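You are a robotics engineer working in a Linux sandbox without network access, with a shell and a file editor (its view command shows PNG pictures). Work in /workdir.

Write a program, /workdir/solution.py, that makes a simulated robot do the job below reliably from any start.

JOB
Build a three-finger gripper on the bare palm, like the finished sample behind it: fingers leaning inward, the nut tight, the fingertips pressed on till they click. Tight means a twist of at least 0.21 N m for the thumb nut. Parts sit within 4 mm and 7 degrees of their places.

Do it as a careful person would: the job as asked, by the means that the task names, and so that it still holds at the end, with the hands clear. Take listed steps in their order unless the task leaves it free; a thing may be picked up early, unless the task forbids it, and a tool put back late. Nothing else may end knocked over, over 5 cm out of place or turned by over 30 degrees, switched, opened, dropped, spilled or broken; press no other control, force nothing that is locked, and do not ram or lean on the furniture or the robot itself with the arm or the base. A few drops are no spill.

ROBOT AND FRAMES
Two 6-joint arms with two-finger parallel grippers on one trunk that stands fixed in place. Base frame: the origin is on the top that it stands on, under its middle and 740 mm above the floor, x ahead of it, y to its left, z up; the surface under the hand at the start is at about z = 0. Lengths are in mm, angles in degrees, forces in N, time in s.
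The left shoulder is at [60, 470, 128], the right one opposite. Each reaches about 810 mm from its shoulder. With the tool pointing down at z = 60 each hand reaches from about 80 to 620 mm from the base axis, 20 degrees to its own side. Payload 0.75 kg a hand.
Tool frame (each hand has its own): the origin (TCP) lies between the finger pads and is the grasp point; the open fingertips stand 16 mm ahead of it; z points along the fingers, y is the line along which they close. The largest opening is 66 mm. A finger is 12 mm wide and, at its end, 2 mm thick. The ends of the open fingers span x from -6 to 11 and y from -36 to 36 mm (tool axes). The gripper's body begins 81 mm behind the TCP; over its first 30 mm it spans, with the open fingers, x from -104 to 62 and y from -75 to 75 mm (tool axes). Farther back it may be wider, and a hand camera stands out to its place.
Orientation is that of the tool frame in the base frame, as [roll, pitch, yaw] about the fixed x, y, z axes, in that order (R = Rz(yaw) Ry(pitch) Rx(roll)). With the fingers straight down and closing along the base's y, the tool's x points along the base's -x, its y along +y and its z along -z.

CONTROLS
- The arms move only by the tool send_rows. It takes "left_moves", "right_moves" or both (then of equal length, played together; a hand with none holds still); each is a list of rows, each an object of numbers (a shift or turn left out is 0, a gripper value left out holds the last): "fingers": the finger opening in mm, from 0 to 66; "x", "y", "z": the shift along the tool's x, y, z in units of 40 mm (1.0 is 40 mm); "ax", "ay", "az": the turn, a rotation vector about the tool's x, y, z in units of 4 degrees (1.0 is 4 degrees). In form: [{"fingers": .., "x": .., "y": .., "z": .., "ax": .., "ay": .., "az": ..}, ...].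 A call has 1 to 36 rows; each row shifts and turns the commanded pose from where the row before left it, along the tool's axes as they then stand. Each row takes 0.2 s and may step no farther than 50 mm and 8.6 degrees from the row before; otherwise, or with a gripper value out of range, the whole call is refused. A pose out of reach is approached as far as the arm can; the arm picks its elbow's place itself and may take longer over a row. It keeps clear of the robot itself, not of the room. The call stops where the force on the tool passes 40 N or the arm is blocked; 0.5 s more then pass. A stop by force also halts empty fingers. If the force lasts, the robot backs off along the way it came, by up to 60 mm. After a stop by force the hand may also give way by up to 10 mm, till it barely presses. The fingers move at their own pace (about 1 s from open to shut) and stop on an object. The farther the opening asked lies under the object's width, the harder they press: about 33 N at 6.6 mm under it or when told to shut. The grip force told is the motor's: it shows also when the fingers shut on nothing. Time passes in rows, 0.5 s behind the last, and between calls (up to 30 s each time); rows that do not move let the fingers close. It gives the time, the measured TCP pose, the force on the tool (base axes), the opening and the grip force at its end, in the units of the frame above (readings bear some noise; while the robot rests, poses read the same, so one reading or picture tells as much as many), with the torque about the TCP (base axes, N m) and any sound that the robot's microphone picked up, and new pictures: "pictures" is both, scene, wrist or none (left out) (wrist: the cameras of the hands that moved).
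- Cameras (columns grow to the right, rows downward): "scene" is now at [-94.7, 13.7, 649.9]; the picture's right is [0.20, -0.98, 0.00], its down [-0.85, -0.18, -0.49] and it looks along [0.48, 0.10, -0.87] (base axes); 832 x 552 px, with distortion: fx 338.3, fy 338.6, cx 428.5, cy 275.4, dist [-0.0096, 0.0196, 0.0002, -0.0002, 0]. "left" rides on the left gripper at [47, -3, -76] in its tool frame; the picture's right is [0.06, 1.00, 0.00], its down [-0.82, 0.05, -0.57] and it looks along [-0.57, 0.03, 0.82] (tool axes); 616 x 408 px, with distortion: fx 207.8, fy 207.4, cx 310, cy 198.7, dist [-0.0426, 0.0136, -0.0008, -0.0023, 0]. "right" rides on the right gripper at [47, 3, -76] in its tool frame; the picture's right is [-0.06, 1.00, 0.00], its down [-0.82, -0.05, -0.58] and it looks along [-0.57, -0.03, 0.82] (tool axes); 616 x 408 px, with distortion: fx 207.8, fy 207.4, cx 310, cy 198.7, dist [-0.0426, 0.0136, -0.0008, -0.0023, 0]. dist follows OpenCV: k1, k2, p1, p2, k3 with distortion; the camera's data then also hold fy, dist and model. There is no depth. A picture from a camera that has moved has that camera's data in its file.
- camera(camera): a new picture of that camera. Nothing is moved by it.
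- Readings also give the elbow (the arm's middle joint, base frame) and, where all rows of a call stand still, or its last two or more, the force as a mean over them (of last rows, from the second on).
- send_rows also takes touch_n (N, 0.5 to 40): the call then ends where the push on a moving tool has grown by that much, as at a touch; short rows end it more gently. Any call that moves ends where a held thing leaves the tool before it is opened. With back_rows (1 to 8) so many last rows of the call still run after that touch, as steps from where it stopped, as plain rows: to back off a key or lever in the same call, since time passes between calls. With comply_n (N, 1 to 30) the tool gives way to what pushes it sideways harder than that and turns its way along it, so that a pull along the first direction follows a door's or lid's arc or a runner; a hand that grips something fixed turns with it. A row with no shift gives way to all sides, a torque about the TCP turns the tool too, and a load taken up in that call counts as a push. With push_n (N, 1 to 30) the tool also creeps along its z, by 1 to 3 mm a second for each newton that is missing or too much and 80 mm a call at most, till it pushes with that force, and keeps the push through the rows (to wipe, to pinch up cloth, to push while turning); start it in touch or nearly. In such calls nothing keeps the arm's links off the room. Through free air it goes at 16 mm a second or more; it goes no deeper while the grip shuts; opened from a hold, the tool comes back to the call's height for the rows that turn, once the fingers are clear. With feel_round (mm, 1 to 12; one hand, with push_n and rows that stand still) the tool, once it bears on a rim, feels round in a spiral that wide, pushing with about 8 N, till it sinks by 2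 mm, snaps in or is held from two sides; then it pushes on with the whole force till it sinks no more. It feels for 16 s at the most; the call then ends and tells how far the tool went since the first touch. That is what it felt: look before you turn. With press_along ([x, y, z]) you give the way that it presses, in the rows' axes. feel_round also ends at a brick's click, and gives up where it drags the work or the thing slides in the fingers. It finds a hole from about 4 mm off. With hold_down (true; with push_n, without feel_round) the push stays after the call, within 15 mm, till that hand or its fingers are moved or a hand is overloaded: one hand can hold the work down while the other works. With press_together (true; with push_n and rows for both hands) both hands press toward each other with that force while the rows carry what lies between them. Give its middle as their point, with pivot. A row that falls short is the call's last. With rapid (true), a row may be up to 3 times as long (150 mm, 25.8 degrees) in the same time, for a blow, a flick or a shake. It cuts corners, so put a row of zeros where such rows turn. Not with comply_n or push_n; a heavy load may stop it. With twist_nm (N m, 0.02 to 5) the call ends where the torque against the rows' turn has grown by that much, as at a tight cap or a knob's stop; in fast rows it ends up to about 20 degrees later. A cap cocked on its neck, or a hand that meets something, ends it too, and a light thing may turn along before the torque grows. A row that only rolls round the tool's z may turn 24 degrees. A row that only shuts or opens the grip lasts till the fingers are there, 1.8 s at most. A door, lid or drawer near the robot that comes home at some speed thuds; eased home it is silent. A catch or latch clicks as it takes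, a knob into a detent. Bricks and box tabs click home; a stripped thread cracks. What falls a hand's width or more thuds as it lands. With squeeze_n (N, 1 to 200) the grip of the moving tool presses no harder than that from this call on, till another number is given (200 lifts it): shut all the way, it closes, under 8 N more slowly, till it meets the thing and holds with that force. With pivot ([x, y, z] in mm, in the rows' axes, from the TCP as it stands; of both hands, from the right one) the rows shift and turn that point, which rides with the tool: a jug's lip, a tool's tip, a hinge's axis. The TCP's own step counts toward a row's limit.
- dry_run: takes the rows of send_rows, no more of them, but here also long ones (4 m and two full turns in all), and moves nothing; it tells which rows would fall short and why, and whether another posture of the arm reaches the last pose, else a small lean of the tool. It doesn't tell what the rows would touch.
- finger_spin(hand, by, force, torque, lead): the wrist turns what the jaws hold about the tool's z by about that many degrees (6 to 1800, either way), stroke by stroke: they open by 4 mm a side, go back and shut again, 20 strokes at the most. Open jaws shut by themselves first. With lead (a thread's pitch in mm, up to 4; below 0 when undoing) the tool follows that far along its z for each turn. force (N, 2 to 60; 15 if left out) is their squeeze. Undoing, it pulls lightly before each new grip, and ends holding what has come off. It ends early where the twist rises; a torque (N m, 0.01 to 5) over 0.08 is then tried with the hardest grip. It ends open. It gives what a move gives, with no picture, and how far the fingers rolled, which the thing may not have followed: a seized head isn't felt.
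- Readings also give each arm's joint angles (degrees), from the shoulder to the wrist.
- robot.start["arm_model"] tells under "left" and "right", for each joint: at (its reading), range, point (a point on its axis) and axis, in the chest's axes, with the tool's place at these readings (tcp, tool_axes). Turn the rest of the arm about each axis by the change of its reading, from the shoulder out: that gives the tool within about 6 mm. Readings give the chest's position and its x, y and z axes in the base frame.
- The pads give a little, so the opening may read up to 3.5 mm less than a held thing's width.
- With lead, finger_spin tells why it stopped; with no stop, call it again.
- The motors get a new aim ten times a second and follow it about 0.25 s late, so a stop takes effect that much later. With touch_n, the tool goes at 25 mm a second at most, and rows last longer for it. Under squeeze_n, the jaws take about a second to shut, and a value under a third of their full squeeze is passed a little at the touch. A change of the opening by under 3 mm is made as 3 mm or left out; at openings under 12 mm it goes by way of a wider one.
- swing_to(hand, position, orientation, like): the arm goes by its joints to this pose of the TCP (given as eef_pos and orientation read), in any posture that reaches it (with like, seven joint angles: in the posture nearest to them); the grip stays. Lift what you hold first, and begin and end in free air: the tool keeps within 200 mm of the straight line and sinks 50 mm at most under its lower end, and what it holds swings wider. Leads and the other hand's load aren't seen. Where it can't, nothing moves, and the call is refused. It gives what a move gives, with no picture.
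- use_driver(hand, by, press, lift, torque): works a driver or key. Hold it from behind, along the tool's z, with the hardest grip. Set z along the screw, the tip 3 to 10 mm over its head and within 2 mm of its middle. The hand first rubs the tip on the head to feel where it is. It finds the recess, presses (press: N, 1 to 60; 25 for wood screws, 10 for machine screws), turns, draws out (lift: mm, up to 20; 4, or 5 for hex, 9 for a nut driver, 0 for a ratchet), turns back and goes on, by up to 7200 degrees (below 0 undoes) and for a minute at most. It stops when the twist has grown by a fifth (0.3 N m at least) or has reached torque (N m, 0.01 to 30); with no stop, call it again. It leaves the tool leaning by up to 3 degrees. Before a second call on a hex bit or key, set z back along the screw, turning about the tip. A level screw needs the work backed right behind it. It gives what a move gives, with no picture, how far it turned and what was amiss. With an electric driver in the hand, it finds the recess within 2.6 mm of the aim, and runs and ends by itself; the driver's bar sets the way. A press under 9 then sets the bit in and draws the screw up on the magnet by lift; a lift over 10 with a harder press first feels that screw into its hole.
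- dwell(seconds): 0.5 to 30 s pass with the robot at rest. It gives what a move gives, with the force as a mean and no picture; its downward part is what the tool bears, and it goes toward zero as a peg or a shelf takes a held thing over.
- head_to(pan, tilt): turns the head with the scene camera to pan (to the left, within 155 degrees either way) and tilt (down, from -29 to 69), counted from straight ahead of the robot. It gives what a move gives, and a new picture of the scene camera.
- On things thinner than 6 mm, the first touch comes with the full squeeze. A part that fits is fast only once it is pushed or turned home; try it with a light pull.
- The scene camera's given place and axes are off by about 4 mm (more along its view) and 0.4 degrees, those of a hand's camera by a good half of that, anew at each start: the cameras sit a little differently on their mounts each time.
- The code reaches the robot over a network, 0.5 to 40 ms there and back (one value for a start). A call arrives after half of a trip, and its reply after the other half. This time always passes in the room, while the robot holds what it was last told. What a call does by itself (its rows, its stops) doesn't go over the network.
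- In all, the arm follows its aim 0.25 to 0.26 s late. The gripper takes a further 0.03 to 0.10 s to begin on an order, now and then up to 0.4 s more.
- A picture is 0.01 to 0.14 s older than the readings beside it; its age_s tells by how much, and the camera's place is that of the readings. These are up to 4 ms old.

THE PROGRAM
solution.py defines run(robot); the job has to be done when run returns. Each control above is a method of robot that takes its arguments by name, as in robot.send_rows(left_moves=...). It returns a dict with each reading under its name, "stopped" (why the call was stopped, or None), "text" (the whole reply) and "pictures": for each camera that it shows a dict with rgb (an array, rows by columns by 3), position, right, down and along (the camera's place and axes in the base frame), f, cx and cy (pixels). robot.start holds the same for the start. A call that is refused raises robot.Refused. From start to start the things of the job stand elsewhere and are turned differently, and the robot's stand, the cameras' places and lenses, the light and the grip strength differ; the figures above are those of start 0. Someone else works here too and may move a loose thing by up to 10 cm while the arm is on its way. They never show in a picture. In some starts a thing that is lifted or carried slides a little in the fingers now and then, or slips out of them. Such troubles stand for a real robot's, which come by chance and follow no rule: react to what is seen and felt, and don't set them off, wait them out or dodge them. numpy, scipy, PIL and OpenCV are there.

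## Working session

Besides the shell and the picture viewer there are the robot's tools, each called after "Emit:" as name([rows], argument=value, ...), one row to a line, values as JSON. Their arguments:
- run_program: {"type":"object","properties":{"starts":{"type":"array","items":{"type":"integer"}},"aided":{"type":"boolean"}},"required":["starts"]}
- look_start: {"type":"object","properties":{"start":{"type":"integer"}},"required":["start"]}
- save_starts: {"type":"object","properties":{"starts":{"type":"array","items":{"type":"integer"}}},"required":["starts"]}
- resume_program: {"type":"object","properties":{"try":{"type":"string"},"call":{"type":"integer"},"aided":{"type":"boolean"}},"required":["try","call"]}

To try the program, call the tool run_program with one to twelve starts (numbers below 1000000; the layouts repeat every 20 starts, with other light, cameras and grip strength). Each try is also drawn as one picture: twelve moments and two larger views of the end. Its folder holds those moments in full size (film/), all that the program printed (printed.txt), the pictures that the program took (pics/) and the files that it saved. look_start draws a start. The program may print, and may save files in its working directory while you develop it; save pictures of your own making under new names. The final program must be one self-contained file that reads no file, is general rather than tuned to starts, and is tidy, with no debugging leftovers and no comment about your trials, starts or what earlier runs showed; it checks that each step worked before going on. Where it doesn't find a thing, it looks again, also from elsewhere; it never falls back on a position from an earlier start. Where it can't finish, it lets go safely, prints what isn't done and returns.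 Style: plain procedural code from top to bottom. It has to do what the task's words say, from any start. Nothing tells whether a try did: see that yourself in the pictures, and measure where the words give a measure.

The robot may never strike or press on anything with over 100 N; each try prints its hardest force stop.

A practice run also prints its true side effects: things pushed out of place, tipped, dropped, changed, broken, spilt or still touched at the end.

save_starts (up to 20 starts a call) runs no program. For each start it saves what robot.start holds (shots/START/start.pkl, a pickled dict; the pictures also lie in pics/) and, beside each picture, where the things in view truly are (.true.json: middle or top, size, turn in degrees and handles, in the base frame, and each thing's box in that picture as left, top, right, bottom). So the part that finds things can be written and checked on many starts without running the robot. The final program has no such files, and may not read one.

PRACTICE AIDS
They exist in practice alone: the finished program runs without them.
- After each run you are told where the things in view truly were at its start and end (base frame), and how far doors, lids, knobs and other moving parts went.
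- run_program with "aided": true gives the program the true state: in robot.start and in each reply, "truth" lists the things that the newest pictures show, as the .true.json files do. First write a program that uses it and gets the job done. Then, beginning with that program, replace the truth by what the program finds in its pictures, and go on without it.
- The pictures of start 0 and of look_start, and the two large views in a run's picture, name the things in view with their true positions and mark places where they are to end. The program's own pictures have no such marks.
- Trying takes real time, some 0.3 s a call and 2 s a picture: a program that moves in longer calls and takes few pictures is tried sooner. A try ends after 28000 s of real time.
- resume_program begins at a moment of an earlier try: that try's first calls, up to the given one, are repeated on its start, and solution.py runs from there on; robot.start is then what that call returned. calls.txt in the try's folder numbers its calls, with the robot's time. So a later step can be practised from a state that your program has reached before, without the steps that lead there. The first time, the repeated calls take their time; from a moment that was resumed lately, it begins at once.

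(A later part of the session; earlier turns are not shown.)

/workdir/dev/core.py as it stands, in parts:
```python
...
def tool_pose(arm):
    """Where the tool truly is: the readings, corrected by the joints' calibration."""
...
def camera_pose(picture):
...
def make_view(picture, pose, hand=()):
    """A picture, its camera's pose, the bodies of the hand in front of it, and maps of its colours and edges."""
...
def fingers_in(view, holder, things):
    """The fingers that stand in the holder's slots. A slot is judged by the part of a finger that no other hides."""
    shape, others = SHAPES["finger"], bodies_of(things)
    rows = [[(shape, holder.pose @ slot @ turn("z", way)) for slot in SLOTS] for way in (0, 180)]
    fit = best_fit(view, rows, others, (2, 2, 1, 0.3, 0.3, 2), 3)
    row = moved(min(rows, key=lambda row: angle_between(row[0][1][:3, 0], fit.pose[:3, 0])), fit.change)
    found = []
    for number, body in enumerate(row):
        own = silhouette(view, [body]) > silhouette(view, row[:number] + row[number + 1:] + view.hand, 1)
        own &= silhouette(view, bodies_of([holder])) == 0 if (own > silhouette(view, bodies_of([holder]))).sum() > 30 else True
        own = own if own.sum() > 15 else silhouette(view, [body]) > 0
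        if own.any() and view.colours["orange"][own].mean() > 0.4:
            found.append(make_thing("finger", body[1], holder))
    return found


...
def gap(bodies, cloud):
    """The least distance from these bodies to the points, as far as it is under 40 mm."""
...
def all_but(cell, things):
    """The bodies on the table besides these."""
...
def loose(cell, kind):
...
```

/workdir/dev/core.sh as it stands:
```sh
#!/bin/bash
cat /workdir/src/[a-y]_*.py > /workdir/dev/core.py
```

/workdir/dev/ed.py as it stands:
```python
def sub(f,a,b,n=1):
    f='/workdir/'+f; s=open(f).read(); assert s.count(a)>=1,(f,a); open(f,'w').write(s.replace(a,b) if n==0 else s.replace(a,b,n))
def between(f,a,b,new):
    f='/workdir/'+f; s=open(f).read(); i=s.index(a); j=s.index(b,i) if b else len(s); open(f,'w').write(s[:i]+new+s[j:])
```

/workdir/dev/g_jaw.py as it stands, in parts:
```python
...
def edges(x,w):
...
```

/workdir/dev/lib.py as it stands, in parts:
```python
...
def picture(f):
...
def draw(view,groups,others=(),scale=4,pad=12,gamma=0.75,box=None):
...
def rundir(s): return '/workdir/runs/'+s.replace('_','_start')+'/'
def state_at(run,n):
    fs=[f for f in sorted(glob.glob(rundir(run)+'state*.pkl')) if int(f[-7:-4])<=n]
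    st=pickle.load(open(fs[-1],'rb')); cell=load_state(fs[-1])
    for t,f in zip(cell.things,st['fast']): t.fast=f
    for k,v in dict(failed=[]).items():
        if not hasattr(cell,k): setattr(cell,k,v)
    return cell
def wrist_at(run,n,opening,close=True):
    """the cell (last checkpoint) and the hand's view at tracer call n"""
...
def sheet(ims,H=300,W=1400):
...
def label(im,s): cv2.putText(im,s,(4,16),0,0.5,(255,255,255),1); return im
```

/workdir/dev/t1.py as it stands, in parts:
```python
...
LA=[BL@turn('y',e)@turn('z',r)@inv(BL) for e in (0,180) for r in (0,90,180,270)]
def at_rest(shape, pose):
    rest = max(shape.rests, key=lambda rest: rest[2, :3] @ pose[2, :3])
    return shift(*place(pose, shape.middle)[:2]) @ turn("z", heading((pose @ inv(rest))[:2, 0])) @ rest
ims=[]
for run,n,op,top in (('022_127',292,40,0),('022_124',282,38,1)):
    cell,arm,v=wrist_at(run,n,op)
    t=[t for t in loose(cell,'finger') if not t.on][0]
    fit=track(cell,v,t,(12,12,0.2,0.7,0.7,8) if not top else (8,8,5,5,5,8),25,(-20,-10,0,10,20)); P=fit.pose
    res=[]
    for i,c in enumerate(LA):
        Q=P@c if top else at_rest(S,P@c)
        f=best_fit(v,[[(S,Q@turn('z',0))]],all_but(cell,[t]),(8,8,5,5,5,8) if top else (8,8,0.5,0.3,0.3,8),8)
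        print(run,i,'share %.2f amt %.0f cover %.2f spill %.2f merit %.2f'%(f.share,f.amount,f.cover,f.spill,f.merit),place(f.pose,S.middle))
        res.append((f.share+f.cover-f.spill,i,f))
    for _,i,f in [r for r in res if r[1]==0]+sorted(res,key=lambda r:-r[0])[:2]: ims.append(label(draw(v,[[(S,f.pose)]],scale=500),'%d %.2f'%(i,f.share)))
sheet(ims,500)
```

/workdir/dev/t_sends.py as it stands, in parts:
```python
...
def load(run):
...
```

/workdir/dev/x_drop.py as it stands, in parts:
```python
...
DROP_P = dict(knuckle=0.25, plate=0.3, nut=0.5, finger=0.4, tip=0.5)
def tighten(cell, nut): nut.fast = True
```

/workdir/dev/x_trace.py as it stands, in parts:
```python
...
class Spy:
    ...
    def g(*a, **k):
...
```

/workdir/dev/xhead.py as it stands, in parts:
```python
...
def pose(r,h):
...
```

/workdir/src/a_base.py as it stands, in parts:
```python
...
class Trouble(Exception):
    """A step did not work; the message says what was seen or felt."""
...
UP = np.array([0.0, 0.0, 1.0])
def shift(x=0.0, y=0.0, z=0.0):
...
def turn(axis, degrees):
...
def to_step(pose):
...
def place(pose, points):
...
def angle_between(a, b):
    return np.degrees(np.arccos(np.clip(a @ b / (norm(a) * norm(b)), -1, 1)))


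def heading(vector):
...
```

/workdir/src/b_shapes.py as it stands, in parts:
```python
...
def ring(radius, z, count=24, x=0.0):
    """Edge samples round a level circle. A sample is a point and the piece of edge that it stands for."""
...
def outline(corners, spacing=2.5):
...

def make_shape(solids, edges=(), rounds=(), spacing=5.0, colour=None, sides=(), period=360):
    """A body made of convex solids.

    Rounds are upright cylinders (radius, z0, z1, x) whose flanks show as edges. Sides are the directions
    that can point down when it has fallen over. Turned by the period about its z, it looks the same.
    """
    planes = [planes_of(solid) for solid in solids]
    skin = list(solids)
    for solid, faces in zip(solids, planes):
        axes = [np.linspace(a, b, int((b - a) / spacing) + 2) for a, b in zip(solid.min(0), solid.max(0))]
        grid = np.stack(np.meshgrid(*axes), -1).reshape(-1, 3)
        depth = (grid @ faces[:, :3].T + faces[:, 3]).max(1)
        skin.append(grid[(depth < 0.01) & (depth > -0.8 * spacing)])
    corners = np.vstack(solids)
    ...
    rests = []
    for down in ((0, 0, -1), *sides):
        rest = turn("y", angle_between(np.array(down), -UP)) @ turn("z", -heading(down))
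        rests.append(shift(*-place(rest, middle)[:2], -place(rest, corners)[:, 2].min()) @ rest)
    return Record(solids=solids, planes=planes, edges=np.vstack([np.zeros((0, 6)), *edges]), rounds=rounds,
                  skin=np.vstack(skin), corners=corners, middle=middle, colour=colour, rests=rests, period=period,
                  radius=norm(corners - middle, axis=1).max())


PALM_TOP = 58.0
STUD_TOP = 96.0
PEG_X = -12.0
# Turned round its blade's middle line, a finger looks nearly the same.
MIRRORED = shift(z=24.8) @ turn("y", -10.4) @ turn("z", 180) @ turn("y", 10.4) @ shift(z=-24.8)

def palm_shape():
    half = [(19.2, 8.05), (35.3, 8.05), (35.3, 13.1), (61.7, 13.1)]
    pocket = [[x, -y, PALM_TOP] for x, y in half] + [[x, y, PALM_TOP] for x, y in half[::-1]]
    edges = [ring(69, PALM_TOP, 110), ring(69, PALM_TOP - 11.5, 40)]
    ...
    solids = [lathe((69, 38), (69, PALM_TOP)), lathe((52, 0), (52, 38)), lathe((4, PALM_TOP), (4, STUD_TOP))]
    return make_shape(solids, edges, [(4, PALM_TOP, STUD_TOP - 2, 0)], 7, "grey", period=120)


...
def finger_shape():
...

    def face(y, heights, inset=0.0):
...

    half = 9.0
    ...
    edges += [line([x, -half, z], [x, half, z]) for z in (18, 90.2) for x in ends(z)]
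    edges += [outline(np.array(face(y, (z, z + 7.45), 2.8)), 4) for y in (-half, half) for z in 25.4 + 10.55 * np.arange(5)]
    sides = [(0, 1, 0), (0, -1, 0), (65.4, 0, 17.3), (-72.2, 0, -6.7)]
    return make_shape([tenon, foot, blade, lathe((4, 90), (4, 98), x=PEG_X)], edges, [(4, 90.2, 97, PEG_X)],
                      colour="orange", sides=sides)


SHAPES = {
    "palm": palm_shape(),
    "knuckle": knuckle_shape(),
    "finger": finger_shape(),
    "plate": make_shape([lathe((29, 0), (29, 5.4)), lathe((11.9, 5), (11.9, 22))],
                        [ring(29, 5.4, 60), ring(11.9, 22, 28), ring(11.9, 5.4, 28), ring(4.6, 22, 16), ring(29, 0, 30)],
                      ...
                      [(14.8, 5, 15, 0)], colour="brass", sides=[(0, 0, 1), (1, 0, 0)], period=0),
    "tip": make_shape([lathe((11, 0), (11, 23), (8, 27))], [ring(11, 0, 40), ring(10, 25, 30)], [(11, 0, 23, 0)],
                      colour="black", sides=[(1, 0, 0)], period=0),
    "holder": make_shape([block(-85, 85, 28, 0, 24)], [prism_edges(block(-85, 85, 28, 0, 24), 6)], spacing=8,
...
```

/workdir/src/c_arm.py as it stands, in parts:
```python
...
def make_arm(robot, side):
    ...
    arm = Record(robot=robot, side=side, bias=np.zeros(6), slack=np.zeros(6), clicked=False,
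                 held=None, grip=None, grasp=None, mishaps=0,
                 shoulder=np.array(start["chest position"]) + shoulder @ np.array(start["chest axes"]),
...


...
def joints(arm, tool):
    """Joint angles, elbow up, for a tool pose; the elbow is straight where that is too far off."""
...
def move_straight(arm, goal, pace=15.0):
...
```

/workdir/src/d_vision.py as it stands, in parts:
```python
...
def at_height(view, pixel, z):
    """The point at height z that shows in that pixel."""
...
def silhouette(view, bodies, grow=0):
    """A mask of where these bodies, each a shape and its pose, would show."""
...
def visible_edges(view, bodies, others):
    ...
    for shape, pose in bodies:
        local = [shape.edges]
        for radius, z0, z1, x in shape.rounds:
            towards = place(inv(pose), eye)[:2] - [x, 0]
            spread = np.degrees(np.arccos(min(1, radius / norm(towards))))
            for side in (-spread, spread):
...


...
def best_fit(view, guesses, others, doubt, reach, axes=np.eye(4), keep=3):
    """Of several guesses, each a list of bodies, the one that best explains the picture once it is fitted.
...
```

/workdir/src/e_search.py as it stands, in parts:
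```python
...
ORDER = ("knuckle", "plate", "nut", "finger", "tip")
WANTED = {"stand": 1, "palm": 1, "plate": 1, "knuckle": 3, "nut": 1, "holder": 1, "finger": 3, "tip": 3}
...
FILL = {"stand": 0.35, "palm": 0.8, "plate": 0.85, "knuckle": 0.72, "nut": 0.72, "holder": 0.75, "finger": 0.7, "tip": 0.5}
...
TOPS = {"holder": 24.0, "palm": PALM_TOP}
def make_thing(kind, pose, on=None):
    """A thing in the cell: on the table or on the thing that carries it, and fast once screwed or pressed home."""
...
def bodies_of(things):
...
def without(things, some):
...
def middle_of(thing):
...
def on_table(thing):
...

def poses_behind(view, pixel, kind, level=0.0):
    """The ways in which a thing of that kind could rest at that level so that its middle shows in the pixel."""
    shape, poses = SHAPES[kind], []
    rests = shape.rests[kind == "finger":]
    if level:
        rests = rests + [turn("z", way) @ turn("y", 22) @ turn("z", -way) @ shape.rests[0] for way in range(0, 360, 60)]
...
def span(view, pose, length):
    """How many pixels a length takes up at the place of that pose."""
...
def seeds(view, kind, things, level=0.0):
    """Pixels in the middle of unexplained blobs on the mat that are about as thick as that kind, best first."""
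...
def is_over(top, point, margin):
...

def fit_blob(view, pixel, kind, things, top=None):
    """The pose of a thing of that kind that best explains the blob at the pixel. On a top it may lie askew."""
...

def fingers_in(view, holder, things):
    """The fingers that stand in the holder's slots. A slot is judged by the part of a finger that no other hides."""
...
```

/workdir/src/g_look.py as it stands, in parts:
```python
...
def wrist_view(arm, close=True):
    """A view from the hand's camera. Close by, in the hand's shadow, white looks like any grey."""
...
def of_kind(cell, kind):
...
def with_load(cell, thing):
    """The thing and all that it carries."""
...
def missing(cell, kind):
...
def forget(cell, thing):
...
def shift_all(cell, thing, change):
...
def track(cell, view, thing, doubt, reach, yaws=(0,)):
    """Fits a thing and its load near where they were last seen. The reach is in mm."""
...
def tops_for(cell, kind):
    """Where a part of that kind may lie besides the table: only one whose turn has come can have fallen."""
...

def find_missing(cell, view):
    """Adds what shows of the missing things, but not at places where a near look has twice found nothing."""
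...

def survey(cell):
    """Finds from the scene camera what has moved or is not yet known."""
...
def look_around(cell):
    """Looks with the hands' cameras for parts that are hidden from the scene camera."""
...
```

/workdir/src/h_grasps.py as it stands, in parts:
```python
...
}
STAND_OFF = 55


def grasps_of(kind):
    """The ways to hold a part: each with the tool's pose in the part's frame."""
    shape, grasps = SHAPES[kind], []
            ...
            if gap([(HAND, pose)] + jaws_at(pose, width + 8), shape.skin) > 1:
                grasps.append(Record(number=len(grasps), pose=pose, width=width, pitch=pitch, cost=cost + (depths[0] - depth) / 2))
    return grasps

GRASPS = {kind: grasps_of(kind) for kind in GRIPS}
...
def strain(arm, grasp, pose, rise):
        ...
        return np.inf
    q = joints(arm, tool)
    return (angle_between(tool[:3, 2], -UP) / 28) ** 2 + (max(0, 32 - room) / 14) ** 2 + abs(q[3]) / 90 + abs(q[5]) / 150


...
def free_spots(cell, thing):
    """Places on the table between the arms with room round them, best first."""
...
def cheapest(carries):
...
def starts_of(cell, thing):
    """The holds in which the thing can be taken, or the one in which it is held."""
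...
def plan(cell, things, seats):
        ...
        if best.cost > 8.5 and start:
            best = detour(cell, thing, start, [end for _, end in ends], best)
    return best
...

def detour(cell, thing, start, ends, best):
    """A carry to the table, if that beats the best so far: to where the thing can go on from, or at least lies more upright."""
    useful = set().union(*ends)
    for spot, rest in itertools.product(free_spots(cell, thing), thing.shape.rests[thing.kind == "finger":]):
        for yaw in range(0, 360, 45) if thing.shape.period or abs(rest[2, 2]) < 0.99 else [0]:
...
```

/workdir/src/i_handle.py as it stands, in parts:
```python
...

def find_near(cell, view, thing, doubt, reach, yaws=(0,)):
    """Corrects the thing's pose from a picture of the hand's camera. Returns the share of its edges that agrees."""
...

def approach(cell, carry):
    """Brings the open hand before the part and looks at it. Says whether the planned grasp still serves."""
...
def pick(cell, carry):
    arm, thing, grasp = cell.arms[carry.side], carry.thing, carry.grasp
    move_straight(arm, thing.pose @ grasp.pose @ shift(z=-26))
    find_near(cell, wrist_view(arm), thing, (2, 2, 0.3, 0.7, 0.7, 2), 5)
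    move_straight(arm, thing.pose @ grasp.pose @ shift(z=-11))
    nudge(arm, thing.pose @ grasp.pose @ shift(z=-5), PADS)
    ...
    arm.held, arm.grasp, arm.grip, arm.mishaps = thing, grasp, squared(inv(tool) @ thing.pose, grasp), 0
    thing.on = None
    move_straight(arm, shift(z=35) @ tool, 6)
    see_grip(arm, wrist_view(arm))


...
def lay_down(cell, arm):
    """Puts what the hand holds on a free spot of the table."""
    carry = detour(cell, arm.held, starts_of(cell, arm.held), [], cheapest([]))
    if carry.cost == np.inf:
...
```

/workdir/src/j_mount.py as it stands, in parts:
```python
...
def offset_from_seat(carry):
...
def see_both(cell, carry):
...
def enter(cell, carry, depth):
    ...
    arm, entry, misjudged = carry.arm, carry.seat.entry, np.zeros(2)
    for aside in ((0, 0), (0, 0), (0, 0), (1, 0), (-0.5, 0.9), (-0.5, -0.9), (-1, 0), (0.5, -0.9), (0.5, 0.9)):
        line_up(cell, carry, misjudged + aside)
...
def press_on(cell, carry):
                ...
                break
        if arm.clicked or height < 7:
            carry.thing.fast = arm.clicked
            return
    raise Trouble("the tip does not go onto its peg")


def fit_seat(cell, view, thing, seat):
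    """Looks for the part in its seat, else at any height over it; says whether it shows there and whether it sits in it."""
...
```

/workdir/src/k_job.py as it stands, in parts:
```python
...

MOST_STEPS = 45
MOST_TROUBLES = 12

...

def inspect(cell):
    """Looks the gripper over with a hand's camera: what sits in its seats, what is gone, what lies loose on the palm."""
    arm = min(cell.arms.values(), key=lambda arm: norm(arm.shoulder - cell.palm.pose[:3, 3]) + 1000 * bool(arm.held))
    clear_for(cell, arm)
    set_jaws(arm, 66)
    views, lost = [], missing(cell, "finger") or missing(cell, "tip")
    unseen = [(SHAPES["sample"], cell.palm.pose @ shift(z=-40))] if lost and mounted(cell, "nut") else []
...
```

View /tmp/m.png

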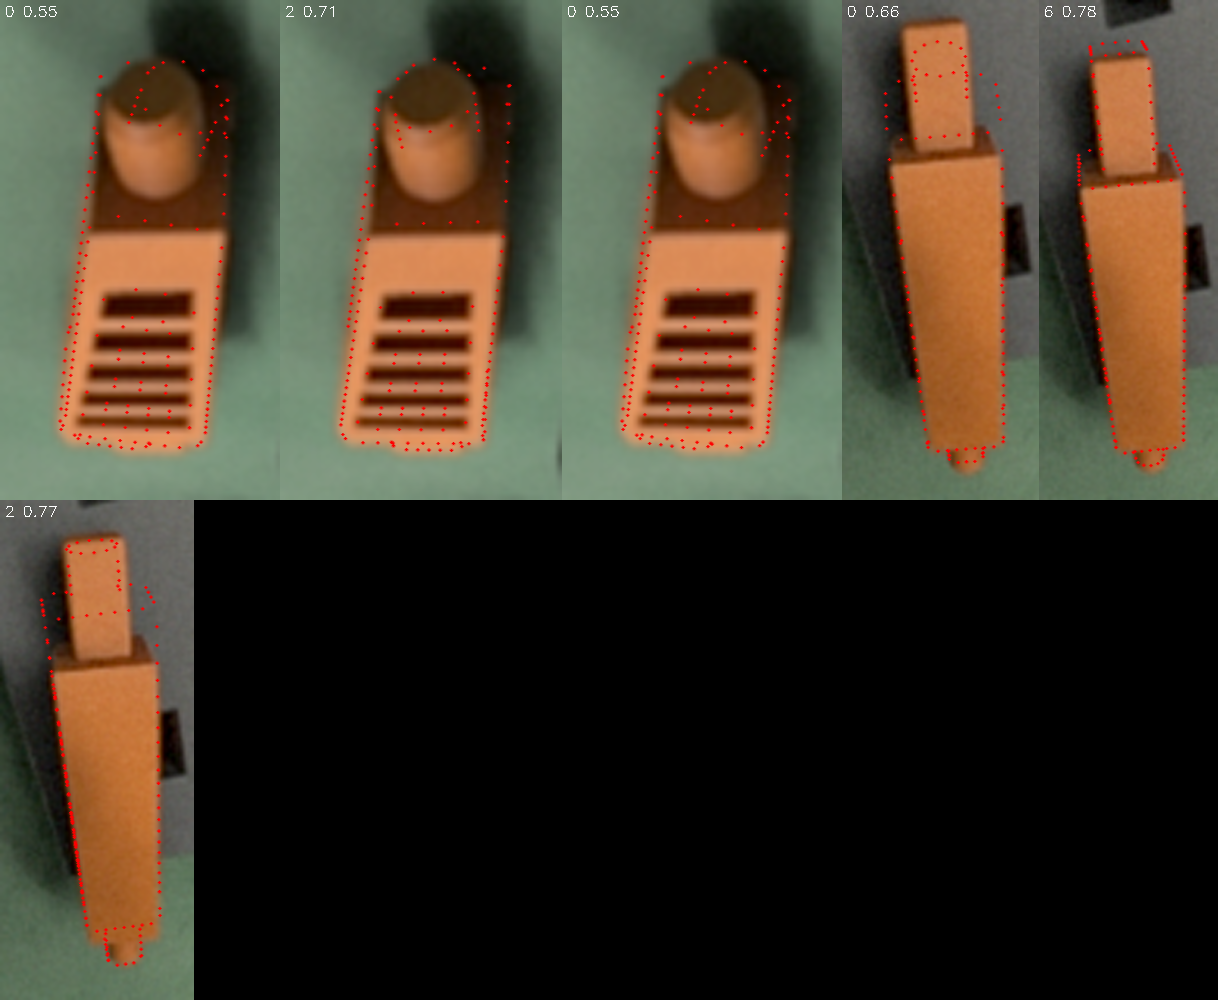

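```bash
cd /workdir; cp -r src dev/keep/src_run022; cat > /tmp/e1.py <<'EOF'
from ed import *
B='src/b_shapes.py'
sub(B,'def make_shape(solids, edges=(), rounds=(), spacing=5.0, colour=None, sides=(), period=360):',
      'def make_shape(solids, edges=(), rounds=(), marks=(), spacing=5.0, colour=None, sides=(), period=360):')
sub(B,'''    Rounds are upright cylinders (radius, z0, z1, x) whose flanks show as edges. Sides are the directions
    that can point down when it has fallen over. Turned by the period about its z, it looks the same.
''','''    Rounds are upright cylinders (radius, z0, z1, x) whose flanks show as edges. Marks are a face's normal and
    the edges in that face. Sides are the directions that can point down when the body has fallen over.
    Turned by the period about its z, it looks the same.
''')
sub(B,'''edges=np.vstack([np.zeros((0, 6)), *edges]), rounds=rounds,
''','''edges=np.vstack([np.zeros((0, 6)), *edges]), rounds=rounds, marks=marks,
''')
between(B,'# Turned round its blade','\n\ndef palm_shape','''BLADE = shift(-5.4, 0, 54) @ turn("y", -10.4)
# Turned end for end or round its length, a part may look nearly the same.
LOOK_ALIKES = {"finger": [BLADE @ turn("y", end) @ turn("z", side) @ inv(BLADE) for end in (0, 180) for side in (0, 90, 180, 270)],
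               "tip": [np.eye(4), shift(z=27) @ turn("x", 180)],
               "nut": [np.eye(4), shift(z=20) @ turn("x", 180)]}
''')
sub(B,'''edges, [(4, PALM_TOP, STUD_TOP - 2, 0)], 7, "grey", period=120)''','''edges, [(4, PALM_TOP, STUD_TOP - 2, 0)], spacing=7, colour="grey", period=120)''')
sub(B,'''    edges += [outline(np.array(face(y, (z, z + 7.45), 2.8)), 4) for y in (-half, half) for z in 25.4 + 10.55 * np.arange(5)]
''','''    windows = [((0, y, 0), np.vstack([outline(np.array(face(y, (z, z + 7.45), 2.8)), 4) for z in 25.4 + 10.55 * np.arange(5)]))
               for y in (-half, half)]
''')
sub(B,'''edges, [(4, 90.2, 97, PEG_X)],
''','''edges, [(4, 90.2, 97, PEG_X)], windows,
''')
sub(B,'''[ring(11, 0, 40), ring(10, 25, 30)], [(11, 0, 23, 0)],
                      colour="black", sides=[(1, 0, 0)], period=0),''','''[ring(11, 0, 40), ring(10, 25, 30)], [(11, 0, 23, 0)],
                      [(-UP, ring(4.6, 0, 16))], colour="black", sides=[(1, 0, 0), (0, 0, 1)], period=0),''')
D='src/d_vision.py'
sub(D,'''        local = [shape.edges]
        for radius, z0, z1, x in shape.rounds:
            towards = place(inv(pose), eye)[:2] - [x, 0]
''','''        own_eye = place(inv(pose), eye)
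        local = [shape.edges] + [mark for normal, mark in shape.marks if angle_between(own_eye - mark[0, :3], normal) < 76]
        for radius, z0, z1, x in shape.rounds:
            towards = own_eye[:2] - [x, 0]
''')
A='src/a_base.py'
sub(A,'''    return np.degrees(np.arccos(np.clip(a @ b / (norm(a) * norm(b)), -1, 1)))''','''    return np.degrees(np.arccos(np.clip(np.dot(a, b) / (norm(a) * norm(b)), -1, 1)))''')
sub(B,'angle_between(np.array(down), -UP)','angle_between(down, -UP)')
E='src/e_search.py'
between(E,'def fit_blob','def fingers_in','''def at_rest(shape, pose):
    """The nearest pose in which the shape rests on the table."""
    rest = max(shape.rests, key=lambda rest: rest[2, :3] @ pose[2, :3])
    return shift(*place(pose, shape.middle)[:2]) @ turn("z", heading((pose @ inv(rest))[:2, 0])) @ rest


def fit_alike(view, kind, pose, others, askew):
    """The best fit of this pose and of those that look like it."""
    shape = SHAPES[kind]
    poses = [pose @ change for change in LOOK_ALIKES.get(kind, [np.eye(4)])]
    guesses = [[(shape, pose if askew else at_rest(shape, pose))] for pose in poses]
    doubt = (6, 6, 5, 5, 5, 6) if askew else (6, 6, 0.3, 0.4, 0.4, 6)
    return best_fit(view, guesses, others, doubt, 2 + int(min(10, span(view, pose, 4))), keep=len(guesses))


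def strangeness(view, body, things):
    """The share of the body's surroundings that is neither the mat nor a known thing."""
    around = silhouette(view, [body], 5) > silhouette(view, [body, *bodies_of(things), *view.hand], 1)
    return (1 - view.colours["green"][around]).sum() / (around.sum() + 20)


def fit_blob(view, pixel, kind, things, top=None):
    """The pose of a thing of that kind that best explains the blob at the pixel. On a top it may lie askew."""
    shape, poses = SHAPES[kind], poses_behind(view, pixel, kind, TOPS[top.kind] if top else 0)
    reach = min(50, 4 + int(span(view, poses[0], shape.radius / 2)))
    doubt = (15, 15, 8, 8, 8, 12) if top else (15, 15, 0.5, 0.3, 0.3, 12)
    others = bodies_of(without(things, [top]))
    fit = best_fit(view, [[(shape, pose)] for pose in poses], others, doubt, reach, keep=8 if top else 5)
    if kind in LOOK_ALIKES:
        fit = fit_alike(view, kind, fit.pose, others, bool(top))
    middle = place(fit.pose, shape.middle)
    fit.belief = min(1, fit.cover / FILL[kind]) - fit.spill + fit.share - 0.15 * bool(top)
    fit.belief -= max(0, strangeness(view, (shape, fit.pose), things) - 0.3) if kind in ORDER else 0
    if gap(others, middle[None]) < 0 or top and not is_over(top, middle, shape.radius / 2):
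        fit.belief = 0
    return fit


def times_refuted(refuted, pose, shape):
    return sum(norm(place(pose, shape.middle) - spot) < 15 for spot in refuted)


def search(view, kind, things, count, tops=(), refuted=()):
    """The fits of up to that many things of a kind, on the table or on the tops, besides the things already known.

    A fit is believed less for each time that a near look has found nothing at its spot.
    """
    found, tried = [], np.zeros(view.size[::-1], np.uint8)
    pixels = seeds(view, kind, things)[:4 * count + 6]
    for top in tops:
        on_top = seeds(view, kind, without(things, [top]), TOPS[top.kind])
        pixels += [pixel for pixel in on_top if is_over(top, at_height(view, pixel, TOPS[top.kind]), 5)][:3]
    for pixel in pixels:
        if tried[int(pixel[1]), int(pixel[0])] or sum(fit.belief > 1.65 for fit in found) >= count:
            continue
        known = things + [make_thing(kind, fit.pose) for fit in found]
        behind = [top for top in tops if is_over(top, at_height(view, pixel, TOPS[top.kind] + 10), 35)]
        fits = [fit_blob(view, pixel, kind, known, top) for top in [None, *behind]]
        for fit in fits:
            fit.belief -= 0.1 * times_refuted(refuted, fit.pose, SHAPES[kind]) ** 2
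        fit = max(fits, key=lambda fit: fit.belief)
        if fit.cover > (0.35 if tops else 0.6) * FILL[kind] and fit.spill < 0.4 and fit.belief > 1.2:
            found.append(fit)
            tried |= silhouette(view, [(SHAPES[kind], fit.pose)], 1)
    return sorted(found, key=lambda fit: -fit.belief)[:count]


''')
G='src/g_look.py'
between(G,'def find_missing','def survey','''def add_stand(cell, view, pose):
    """Adds the stand with the finished sample on it, fitted anew now that the sample is known to hide its back."""
    guesses = [[(SHAPES["stand"], pose @ turn("z", yaw))] for yaw in range(-15, 16, 5)]
    fit = best_fit(view, guesses, [(SHAPES["sample"], pose)], (8, 8, 0.5, 0.3, 0.3, 2), 10, keep=len(guesses))
    stand = make_thing("stand", fit.pose)
    cell.things += [stand, make_thing("sample", fit.pose, stand)]


def find_missing(cell, view):
    """Adds what shows of the missing things."""
    for kind in WANTED:
        for holder in of_kind(cell, "holder") if kind == "finger" and missing(cell, kind) else ():
            standing = fingers_in(view, holder, without(cell.things, with_load(cell, holder)[1:]))
            new = [finger for finger in standing if times_refuted(cell.refuted[kind], finger.pose, finger.shape) < 2
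                   and all(norm((finger.pose - other.pose)[:3, 3]) > 15 for other in of_kind(cell, kind))]
            cell.things += new[:missing(cell, kind)]
        count = missing(cell, kind)
        for fit in search(view, kind, cell.things, count, tops_for(cell, kind), cell.refuted[kind]) if count else ():
            if kind == "stand":
                add_stand(cell, view, fit.pose)
            else:
                cell.things.append(make_thing(kind, fit.pose))


''')
H='src/i_handle.py'
between(H,'def find_near','def approach','''def shows(thing, fit):
    return fit.share > 0.45 and (fit.cover > 0.5 * FILL[thing.kind] or not on_table(thing))


def refute(cell, thing):
    cell.refuted[thing.kind].append(middle_of(thing))
    forget(cell, thing)
    raise Trouble(f"the {thing.kind} is not where it was seen")


def fit_hosted(cell, view, thing):
    """Fits a part that stands in the holder or in a seat, after its host."""
    if thing.on.kind != "holder":
        return track(cell, view, thing, (4, 4, 3, 3, 3, 4), 10)
    fit = track(cell, view, thing.on, (12, 12, 3, 1, 1, 4), 22, range(-8, 9, 4))
    if shows(thing.on, fit):
        shift_all(cell, thing.on, fit.change)
    return track(cell, view, thing, (2, 2, 1, 2, 2, 3), 3)


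def first_look(cell, arm, thing):
    """Finds a part from near by. One that may have fallen is tried in all the ways and places that it can lie."""
    view, upright = wrist_view(arm), bool(thing.on) or thing.pose[2, 2] > 0.95 and on_table(thing)
    if thing.on:
        fit = fit_hosted(cell, view, thing)
    else:
        yaws = (0,) if upright and not thing.shape.period else (-20, -10, 0, 10, 20)
        fit = track(cell, view, thing, (12, 12, 0.2, 0.7, 0.7, 8) if on_table(thing) else (8, 8, 5, 5, 5, 8), 25, yaws)
        if thing.kind in LOOK_ALIKES:
            fit = fit_alike(view, thing.kind, fit.pose, all_but(cell, [thing]), not on_table(thing))
    if not upright or fit.share < (0.45 if thing.on else 0.6):
        for other in search(view, thing.kind, without(cell.things, [thing]), 1, tops_for(cell, thing.kind)):
            if other.share > max(0.55, fit.share + 0.05 * upright) and norm((other.pose - thing.pose)[:2, 3]) < 150:
                fit, thing.on = other, None
    if not shows(thing, fit):
        refute(cell, thing)
    thing.pose, thing.examined = fit.pose, True


''')
sub(H,'''    move_straight(arm, thing.pose @ grasp.pose @ shift(z=-26))
    find_near(cell, wrist_view(arm), thing, (2, 2, 0.3, 0.7, 0.7, 2), 5)
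''','''    arm.failed.append(thing.pose @ grasp.pose)
    move_straight(arm, thing.pose @ grasp.pose @ shift(z=-26))
    fit = track(cell, wrist_view(arm), thing, (2, 2, 0.3, 0.7, 0.7, 2), 5)
    if not shows(thing, fit):
        refute(cell, thing)
    thing.pose = fit.pose
''')
sub(H,'''    thing.on = None
    move_straight(arm, shift(z=35) @ tool, 6)
''','''    thing.on = None
    arm.failed.pop()
    move_straight(arm, shift(z=35) @ tool, 6)
''')
sub('src/c_arm.py','held=None, grip=None, grasp=None, mishaps=0,','held=None, grip=None, grasp=None, mishaps=0, failed=[],')
P='src/h_grasps.py'
sub(P,'''    q = joints(arm, tool)
    return (angle_between(tool[:3, 2], -UP) / 28) ** 2 + (max(0, 32 - room) / 14) ** 2 + abs(q[3]) / 90 + abs(q[5]) / 150
''','''    q, steps = joints(arm, tool), [to_step(inv(failed) @ tool) for failed in arm.failed]
    failures = sum(norm(step[:3]) < 20 and norm(step[3:]) < 25 for step in steps)
    cost = (angle_between(tool[:3, 2], -UP) / 28) ** 2 + (max(0, 32 - room) / 14) ** 2 + abs(q[3]) / 90 + abs(q[5]) / 150
    return cost + 4 * failures if failures < 2 else np.inf
''')
sub(P,'''                grasps.append(Record(number=len(grasps), pose=pose, width=width, pitch=pitch, cost=cost + (depths[0] - depth) / 2))
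''','''                end_on = kind == "finger" and angle_between(place(pose, HAND_EYE) - shape.middle, UP) < 20
                grasps.append(Record(number=len(grasps), pose=pose, width=width, pitch=pitch,
                                     cost=cost + (depths[0] - depth) / 2 + 4 * end_on))
''')
sub(P,'''STAND_OFF = 55
''','''STAND_OFF = 55
HAND_EYE = np.array([47.0, 0.0, -76.0])
''')
sub(P,'''    """The ways to hold a part: each with the tool's pose in the part's frame."""''','''    """The ways to hold a part: each with the tool's pose in the part's frame. A finger shouldn't be seen end on."""''')
sub(P,'''    for spot, rest in itertools.product(free_spots(cell, thing), thing.shape.rests[thing.kind == "finger":]):''',
      '''    for spot, rest in itertools.product(free_spots(cell, thing), rests):''')
sub(P,'def detour(cell, thing, start, ends, best):','def detour(cell, thing, start, ends, best, rests):')
sub(P,'best = detour(cell, thing, start, [end for _, end in ends], best)','best = detour(cell, thing, start, [end for _, end in ends], best, steady_rests(thing.kind))')
sub(E,'''def poses_behind(''','''def steady_rests(kind):
    """The ways in which a thing comes to rest by itself. A finger hardly stands on its tenon."""
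    return SHAPES[kind].rests[kind == "finger":]


def poses_behind(''')
sub(E,'''    shape, poses = SHAPES[kind], []
    rests = shape.rests[kind == "finger":]
''','''    shape, rests, poses = SHAPES[kind], steady_rests(kind), []
''')
sub(H,'carry = detour(cell, arm.held, starts_of(cell, arm.held), [], cheapest([]))','carry = detour(cell, arm.held, starts_of(cell, arm.held), [], cheapest([]), arm.held.shape.rests)')
M='src/j_mount.py'
sub(M,'(-0.5, 0.9), (-0.5, -0.9), (-1, 0), (0.5, -0.9), (0.5, 0.9)):','(-0.5, 0.9), (-0.5, -0.9)):')
sub(M,'''        if arm.clicked or height < 7:
            carry.thing.fast = arm.clicked
            return
''','''        carry.thing.fast = arm.clicked
        if not arm.clicked and height < 7:
            see_both(cell, carry)
        if arm.clicked or height < 7 and norm(offset_from_seat(carry)[:2]) < 3.5 and arm.held.pose[2, 2] > 0.98:
            return
''')
K='src/k_job.py'
sub(K,'''        inspect(cell)
        look_around(cell)
''','''        inspect(cell)
        look_around(cell)
    for kind in WANTED:
        if missing(cell, kind):
            cell.refuted[kind].clear()
''')
sub(K,'MOST_STEPS = 45\nMOST_TROUBLES = 12','MOST_STEPS = 70\nMOST_TROUBLES = 20')
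sub('dev/x_drop.py','def tighten(cell, nut): nut.fast = True\n','')
EOF
PYTHONPATH=dev python3 /tmp/e1.py; grep -n "find_near\|MIRRORED" src/*.py dev/x_*.py; dev/core.sh; cd dev; export OMP_NUM_THREADS=1 OPENBLAS_NUM_THREADS=1; sed -i 's/    for k,v in dict(failed=\[\]).items():/    for a in cell.arms.values(): a.failed=getattr(a,"failed",[])\n    cell.refuted={k:[x for x in v if np.ndim(x)==1] for k,v in cell.refuted.items()}\n    for k,v in {}.items():/' lib.py; python3 sum.py runs/022_start128 | tail -5 | cut -c1-600; python3 -c "
from lib import *
print({k:len(v) for k,v in GRASPS.items()}, [(g.pitch,g.width) for g in GRASPS['finger'] if g.cost>=4 and g.width<24])"
```

```text
; 395 tip r p30  !!400 pick : the tip is not where it was seen; 406 tip r p30  !!411 pick : the tip is not where it was seen; 416 tip l p90 RELAY  !!419 approach : the tip is not where it was seen
; 424 tip l p45  !!427 approach : the tip is not where it was seen; 432 tip l p45  !!435 approach : the tip is not where it was seen; 440 tip l p45  !!443 approach : the tip is not where it was seen
; 448 tip l p45  !!451 approach : the tip is not where it was seen; 456 tip l p45  !!459 approach : the tip is not where it was seen; 464 tip l p45  !!467 approach : the tip is not where it was seen
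; 472 tip l p60  !!475 approach : the tip is not where it was seen
479 END real 991s clock 949.0
{'knuckle': 156, 'finger': 240, 'plate': 11, 'nut': 26, 'tip': 52} [(-45, 18.0), (-30, 18.0), (-15, 18.0), (15, 18.0), (30, 18.0), (45, 18.0), (-45, 18.0), (-30, 18.0), (-15, 18.0), (15, 18.0), (30, 18.0), (45, 18.0), (-30, 20.0), (-15, 20.0), (15, 20.0), (30, 20.0), (-30, 20.0), (-15, 20.0), (15, 20.0), (30, 20.0)]
```

```bash
cd /workdir; cat > /tmp/e1.py <<'EOF'
from ed import *
P='src/h_grasps.py'
sub(P,'''                end_on = kind == "finger" and angle_between(place(pose, HAND_EYE) - shape.middle, UP) < 20
                grasps.append(Record(number=len(grasps), pose=pose, width=width, pitch=pitch,
                                     cost=cost + (depths[0] - depth) / 2 + 4 * end_on))
''','''                grasps.append(Record(number=len(grasps), pose=pose, width=width, pitch=pitch, cost=cost + (depths[0] - depth) / 2))
''')
sub(P,'''HAND_EYE = np.array([47.0, 0.0, -76.0])
''','')
sub(P,''' A finger shouldn't be seen end on.''','')
EOF
PYTHONPATH=dev python3 /tmp/e1.py; dev/core.sh; cd dev; export OMP_NUM_THREADS=1 OPENBLAS_NUM_THREADS=1; cat >> lib.py <<'EOF'
def scene_at(run,n):
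    cell=state_at(run,n); d=rundir(run)
    ns=[int(l.split()[0]) for l in open(d+'out.txt') if ' survey ' in l]
    fs=[f for f in sorted(glob.glob(d+'pics/*_scene.json')) if '000_' not in f and abs(json.load(open(f))['right'][0])<0.05]
    c=picture(fs[max(i for i,m in enumerate(ns) if m<=n)][:-5]+'.png')
    return cell,make_view(c,cell.scene_error@camera_pose(c))
def desc(kind,P): return '%s at %s z-axis %s'%(kind,place(P,SHAPES[kind].middle).round(),P[:3,2].round(2))
EOF
cat > t1.py <<'EOF'
from lib import *
import core
ims=[]
for run,n,op,kind in (('022_127',292,40,'finger'),('022_124',282,38,'finger'),('022_133',344,38,'finger'),('022_128',398,42,'tip'),('022_128',409,42,'tip'),('022_130',430,42,'tip'),('022_130',450,42,'tip'),('022_130',376,42,'tip')):
    cell,arm,v=wrist_at(run,n,op); core.wrist_view=lambda arm:v
    t=min(loose(cell,kind),key=lambda t:norm(middle_of(t)-place(tool_pose(arm),(0,0,55)))); t0=time.time(); b=desc(kind,t.pose)
    try: first_look(cell,arm,t)
    except Trouble as e: print(e)
    f=track(cell,v,t,(.1,)*6,0)
    print(run,n,b,'->',desc(kind,t.pose),'share %.2f cover %.2f'%(f.share,f.cover),'%.1fs'%(time.time()-t0))
    ims.append(label(draw(v,[[(t.shape,t.pose)]],scale=330),'%s %d'%(run,n)))
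_fb=core.fit_blob
def fb(view,pixel,kind,things,top=None):
    f=_fb(view,pixel,kind,things,top); print('    blob',top and top.kind,'cover %.2f spill %.2f share %.2f belief %.2f'%(f.cover,f.spill,f.share,f.belief),desc(kind,f.pose)); return f
for run,n,kind in (('022_128',395,'tip'),('022_128',424,'tip'),('022_133',341,'finger'),('022_130',493,'tip')):
    cell,v=scene_at(run,n); print(run,n)
    cell.things=without(cell.things,loose(cell,kind)); core.fit_blob=fb
    WANTED[kind]+=run=='022_128'
    find_missing(cell,v)
    WANTED[kind]-=run=='022_128'
    for t in loose(cell,kind): print('  ',desc(kind,t.pose)); ims.append(label(draw(v,[[(t.shape,t.pose)]],scale=330,pad=20),'%s %d'%(run,n)))
sheet(ims,280)
EOF
python3 t1.py
```

```text
022_127 292 finger at [260. -61.   9.] z-axis [0.71 0.71 0.  ] -> finger at [256. -63.   9.] z-axis [ 0.41  0.91 -0.01] share 0.66 cover 0.80 1.8s
022_124 282 finger at [ 374. -231.   36.] z-axis [-0.47 -0.82  0.32] -> finger at [ 373. -234.   36.] z-axis [0.49 0.87 0.1 ] share 0.86 cover 0.89 4.5s
022_133 344 finger at [ 309. -245.   52.] z-axis [0.   0.01 1.  ] -> finger at [ 348. -230.    9.] z-axis [-0.26  0.97 -0.  ] share 0.88 cover 0.79 3.5s
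022_128 398 tip at [ 114. -210.   13.] z-axis [-0.  0.  1.] -> tip at [ 116. -209.   13.] z-axis [ 0.  0. -1.] share 0.81 cover 0.59 0.1s
022_128 409 tip at [ 114. -210.   13.] z-axis [-0.  0.  1.] -> tip at [ 116. -209.   13.] z-axis [ 0.  0. -1.] share 0.89 cover 0.55 0.1s
022_130 430 tip at [154. -95.  11.] z-axis [ 0.97 -0.24 -0.  ] -> tip at [154. -99.  11.] z-axis [ 0.98 -0.21 -0.  ] share 0.79 cover 0.79 0.5s
022_130 450 tip at [180.  61.  11.] z-axis [0.71 0.71 0.  ] -> tip at [182.  63.  11.] z-axis [ 0.71  0.71 -0.  ] share 0.73 cover 0.42 0.5s
022_130 376 tip at [ 276. -310.   13.] z-axis [-0.  0.  1.] -> tip at [ 279. -313.   13.] z-axis [-0. -0.  1.] share 0.80 cover 0.71 0.2s
022_128 395
    blob None cover 0.60 spill 0.00 share 0.98 belief 1.98 tip at [ 112. -208.   13.] z-axis [ 0. -0. -1.]
    blob None cover 0.53 spill 0.00 share 0.97 belief 1.97 tip at [ 265. -161.   13.] z-axis [-0. -0.  1.]
   tip at [ 112. -208.   13.] z-axis [ 0. -0. -1.]
   tip at [ 265. -161.   13.] z-axis [-0. -0.  1.]
022_128 424
    blob None cover 0.58 spill 0.00 share 0.98 belief 1.98 tip at [ 112. -208.   13.] z-axis [ 0. -0. -1.]
    blob None cover 0.30 spill 0.06 share 0.61 belief 0.93 tip at [ 568. -494.   11.] z-axis [ 0.63  0.77 -0.  ]
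    blob None cover 0.32 spill 0.07 share 0.47 belief 1.05 tip at [ 629. -481.   11.] z-axis [-0.87  0.49 -0.  ]
    blob None cover 0.30 spill 0.06 share 0.62 belief 0.93 tip at [ 568. -494.   11.] z-axis [ 0.63  0.77 -0.  ]
    blob None cover 0.75 spill 0.31 share 0.70 belief 1.05 tip at [539. 537.  11.] z-axis [-0.1  -0.99  0.  ]
    blob None cover 0.67 spill 0.33 share 0.67 belief 0.98 tip at [540. 531.  11.] z-axis [ 0.08 -1.   -0.  ]
    blob None cover 0.72 spill 0.24 share 0.59 belief 1.13 tip at [539. 518.  11.] z-axis [-0.17 -0.99  0.  ]
    blob None cover 0.86 spill 0.28 share 0.51 belief 1.03 tip at [545. 581.  11.] z-axis [ 0.27 -0.96  0.  ]
    blob None cover 0.86 spill 0.31 share 0.52 belief 0.99 tip at [543. 579.  11.] z-axis [ 0.11 -0.99 -0.  ]
   tip at [ 112. -208.   13.] z-axis [ 0. -0. -1.]
022_133 341
   finger at [ 309. -245.   52.] z-axis [0.   0.01 1.  ]
022_130 493
    blob None cover 0.91 spill 0.95 share 0.01 belief -0.59 tip at [-13. 616.  11.] z-axis [-0.94 -0.33  0.  ]
    blob None cover 0.00 spill 0.00 share 0.46 belief 0.00 tip at [ 358. -401.   14.] z-axis [ 0. -0.  1.]
    blob holder cover 0.69 spill 0.31 share 0.37 belief 0.91 tip at [ 340. -388.   33.] z-axis [0.26 0.24 0.93]
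    blob None cover 0.00 spill 0.00 share 0.00 belief 0.00 tip at [ 360. -352.   14.] z-axis [0. 0. 1.]
    blob holder cover 0.65 spill 0.09 share 0.40 belief 1.16 tip at [ 335. -339.   36.] z-axis [0.31 0.24 0.92]
    blob None cover 0.00 spill 0.00 share 0.37 belief 0.00 tip at [ 357. -399.   13.] z-axis [ 0. -0.  1.]
    blob holder cover 0.63 spill 0.29 share 0.39 belief 0.96 tip at [ 336. -383.   35.] z-axis [-0.19 -0.28  0.94]
```

View /tmp/m.png

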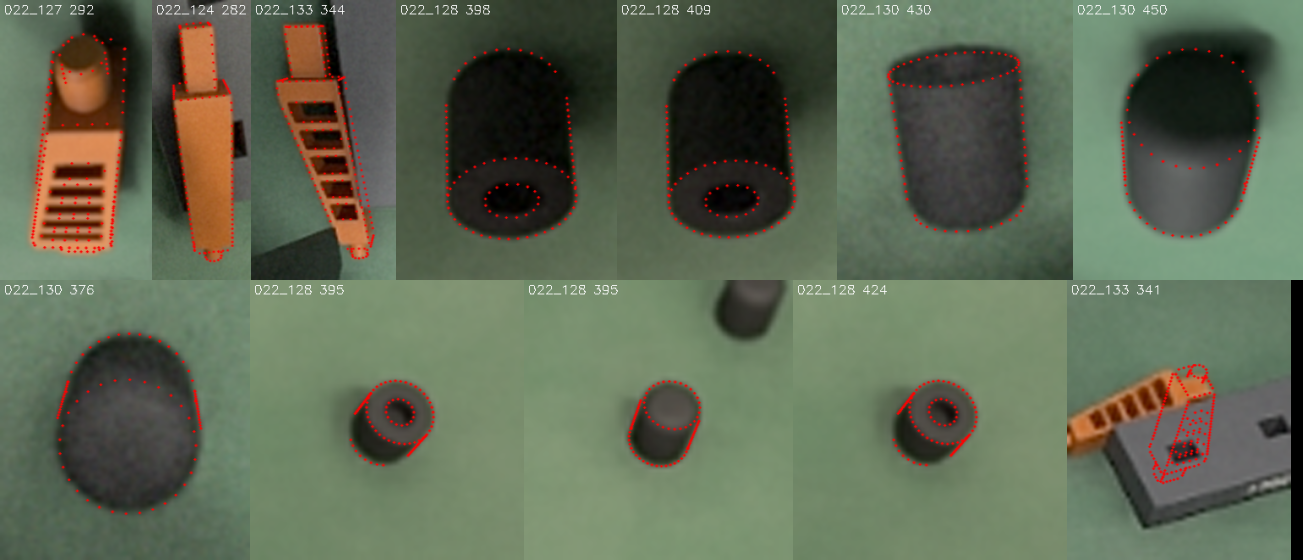

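```bash
cd /workdir; cat > /tmp/e1.py <<'EOF'
from ed import *
E='src/e_search.py'
between(E,'        own = silhouette(view, [body]) > silhouette(view, row','            found.append(make_thing("finger"','''        whole = silhouette(view, [body]) > silhouette(view, view.hand, 1)
        own = whole > silhouette(view, row[:number] + row[number + 1:], 1)
        parts = [part for part in (whole, own, own > silhouette(view, bodies_of([holder]))) if part.sum() > 20]
        if parts and min(view.colours["orange"][part].mean() for part in parts) > 0.4:
''')
sub(E,'''A slot is judged by the part of a finger that no other hides."""''','''Each must show also where no other finger could."""''')
EOF
PYTHONPATH=dev python3 /tmp/e1.py; dev/core.sh; cd dev; export OMP_NUM_THREADS=1 OPENBLAS_NUM_THREADS=1; grep " survey" runs/022_start124/out.txt | awk '$1>300 && $1<415' | sed -E 's/.*; (finger [^;]*).*/\1/' | tr '\n' ';'; echo;  grep " survey" runs/022_start130/out.txt | awk '$1>485' | sed -E 's/.*; (tip [^;]*).*/\1/' | tr '\n' ';'; cat > t1.py <<'EOF'
from lib import *
import core
ims=[]
for run,n,kind in (('022_133',341,'finger'),('022_124',315,'finger'),('022_124',328,'finger'),('022_124',341,'finger'),('022_124',398,'finger'),('022_130',509,'tip'),('022_130',550,'tip'),('022_133',192,'nut')):
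    cell,v=scene_at(run,n); old=[t for t in loose(cell,kind) if not t.on]
    cell.things=without(cell.things,loose(cell,kind))
    find_missing(cell,v); print(run,n,[desc(kind,t.pose) for t in old],'NEW',[desc(kind,t.pose) for t in loose(cell,kind) if not t.on])
    ims.append(label(draw(v,[[(t.shape,t.pose)] for t in old+[t for t in loose(cell,kind) if not t.on]],scale=330,pad=50),'%s %d'%(run,n)))
sheet(ims,330)
EOF
python3 t1.py
```

```text
finger 57 -158 -172/105;finger 122 -156 -169/106;finger 186 -158 -136/105;finger 237 -127 -106/106;finger 273 -78 -65/105;finger 274 -11 -29/85;finger 273 -12 -29/105;finger 310 -12 -33/105;
tip 330 -41 139/24;tip 331 -341 155/25;tip 326 -38 159/20;tip -71 -80 90/90;tip -60 -92 10/90;tip -60 -94 -2/90;tip 326 -38 79/20;022_133 341 [] NEW ['finger at [ 347. -230.    9.] z-axis [-0.27  0.96 -0.  ]']
022_124 315 ['finger at [ 105. -151.    9.] z-axis [ 0.96  0.14 -0.26]'] NEW ['finger at [ 104. -151.   12.] z-axis [-0.97 -0.23  0.09]']
022_124 328 ['finger at [ 170. -148.    9.] z-axis [ 0.95  0.18 -0.27]'] NEW ['finger at [ 170. -148.    9.] z-axis [ 0.95  0.18 -0.26]']
022_124 341 ['finger at [ 220. -124.    9.] z-axis [ 0.69  0.68 -0.26]'] NEW ['finger at [ 220. -124.    9.] z-axis [ 0.69  0.68 -0.26]']
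022_124 398 ['finger at [231.  12.   9.] z-axis [-0.84  0.47 -0.27]'] NEW ['finger at [231.  12.   9.] z-axis [-0.84  0.47 -0.26]']
022_130 509 ['tip at [323. -42.  72.] z-axis [-0.26 -0.24  0.94]'] NEW []
022_130 550 ['tip at [325. -42.  70.] z-axis [-0.08 -0.33  0.94]'] NEW []
022_133 192 ['nut at [409. -49.   7.] z-axis [-0.  0.  1.]'] NEW ['nut at [409. -49.   7.] z-axis [-0.  0.  1.]']
```

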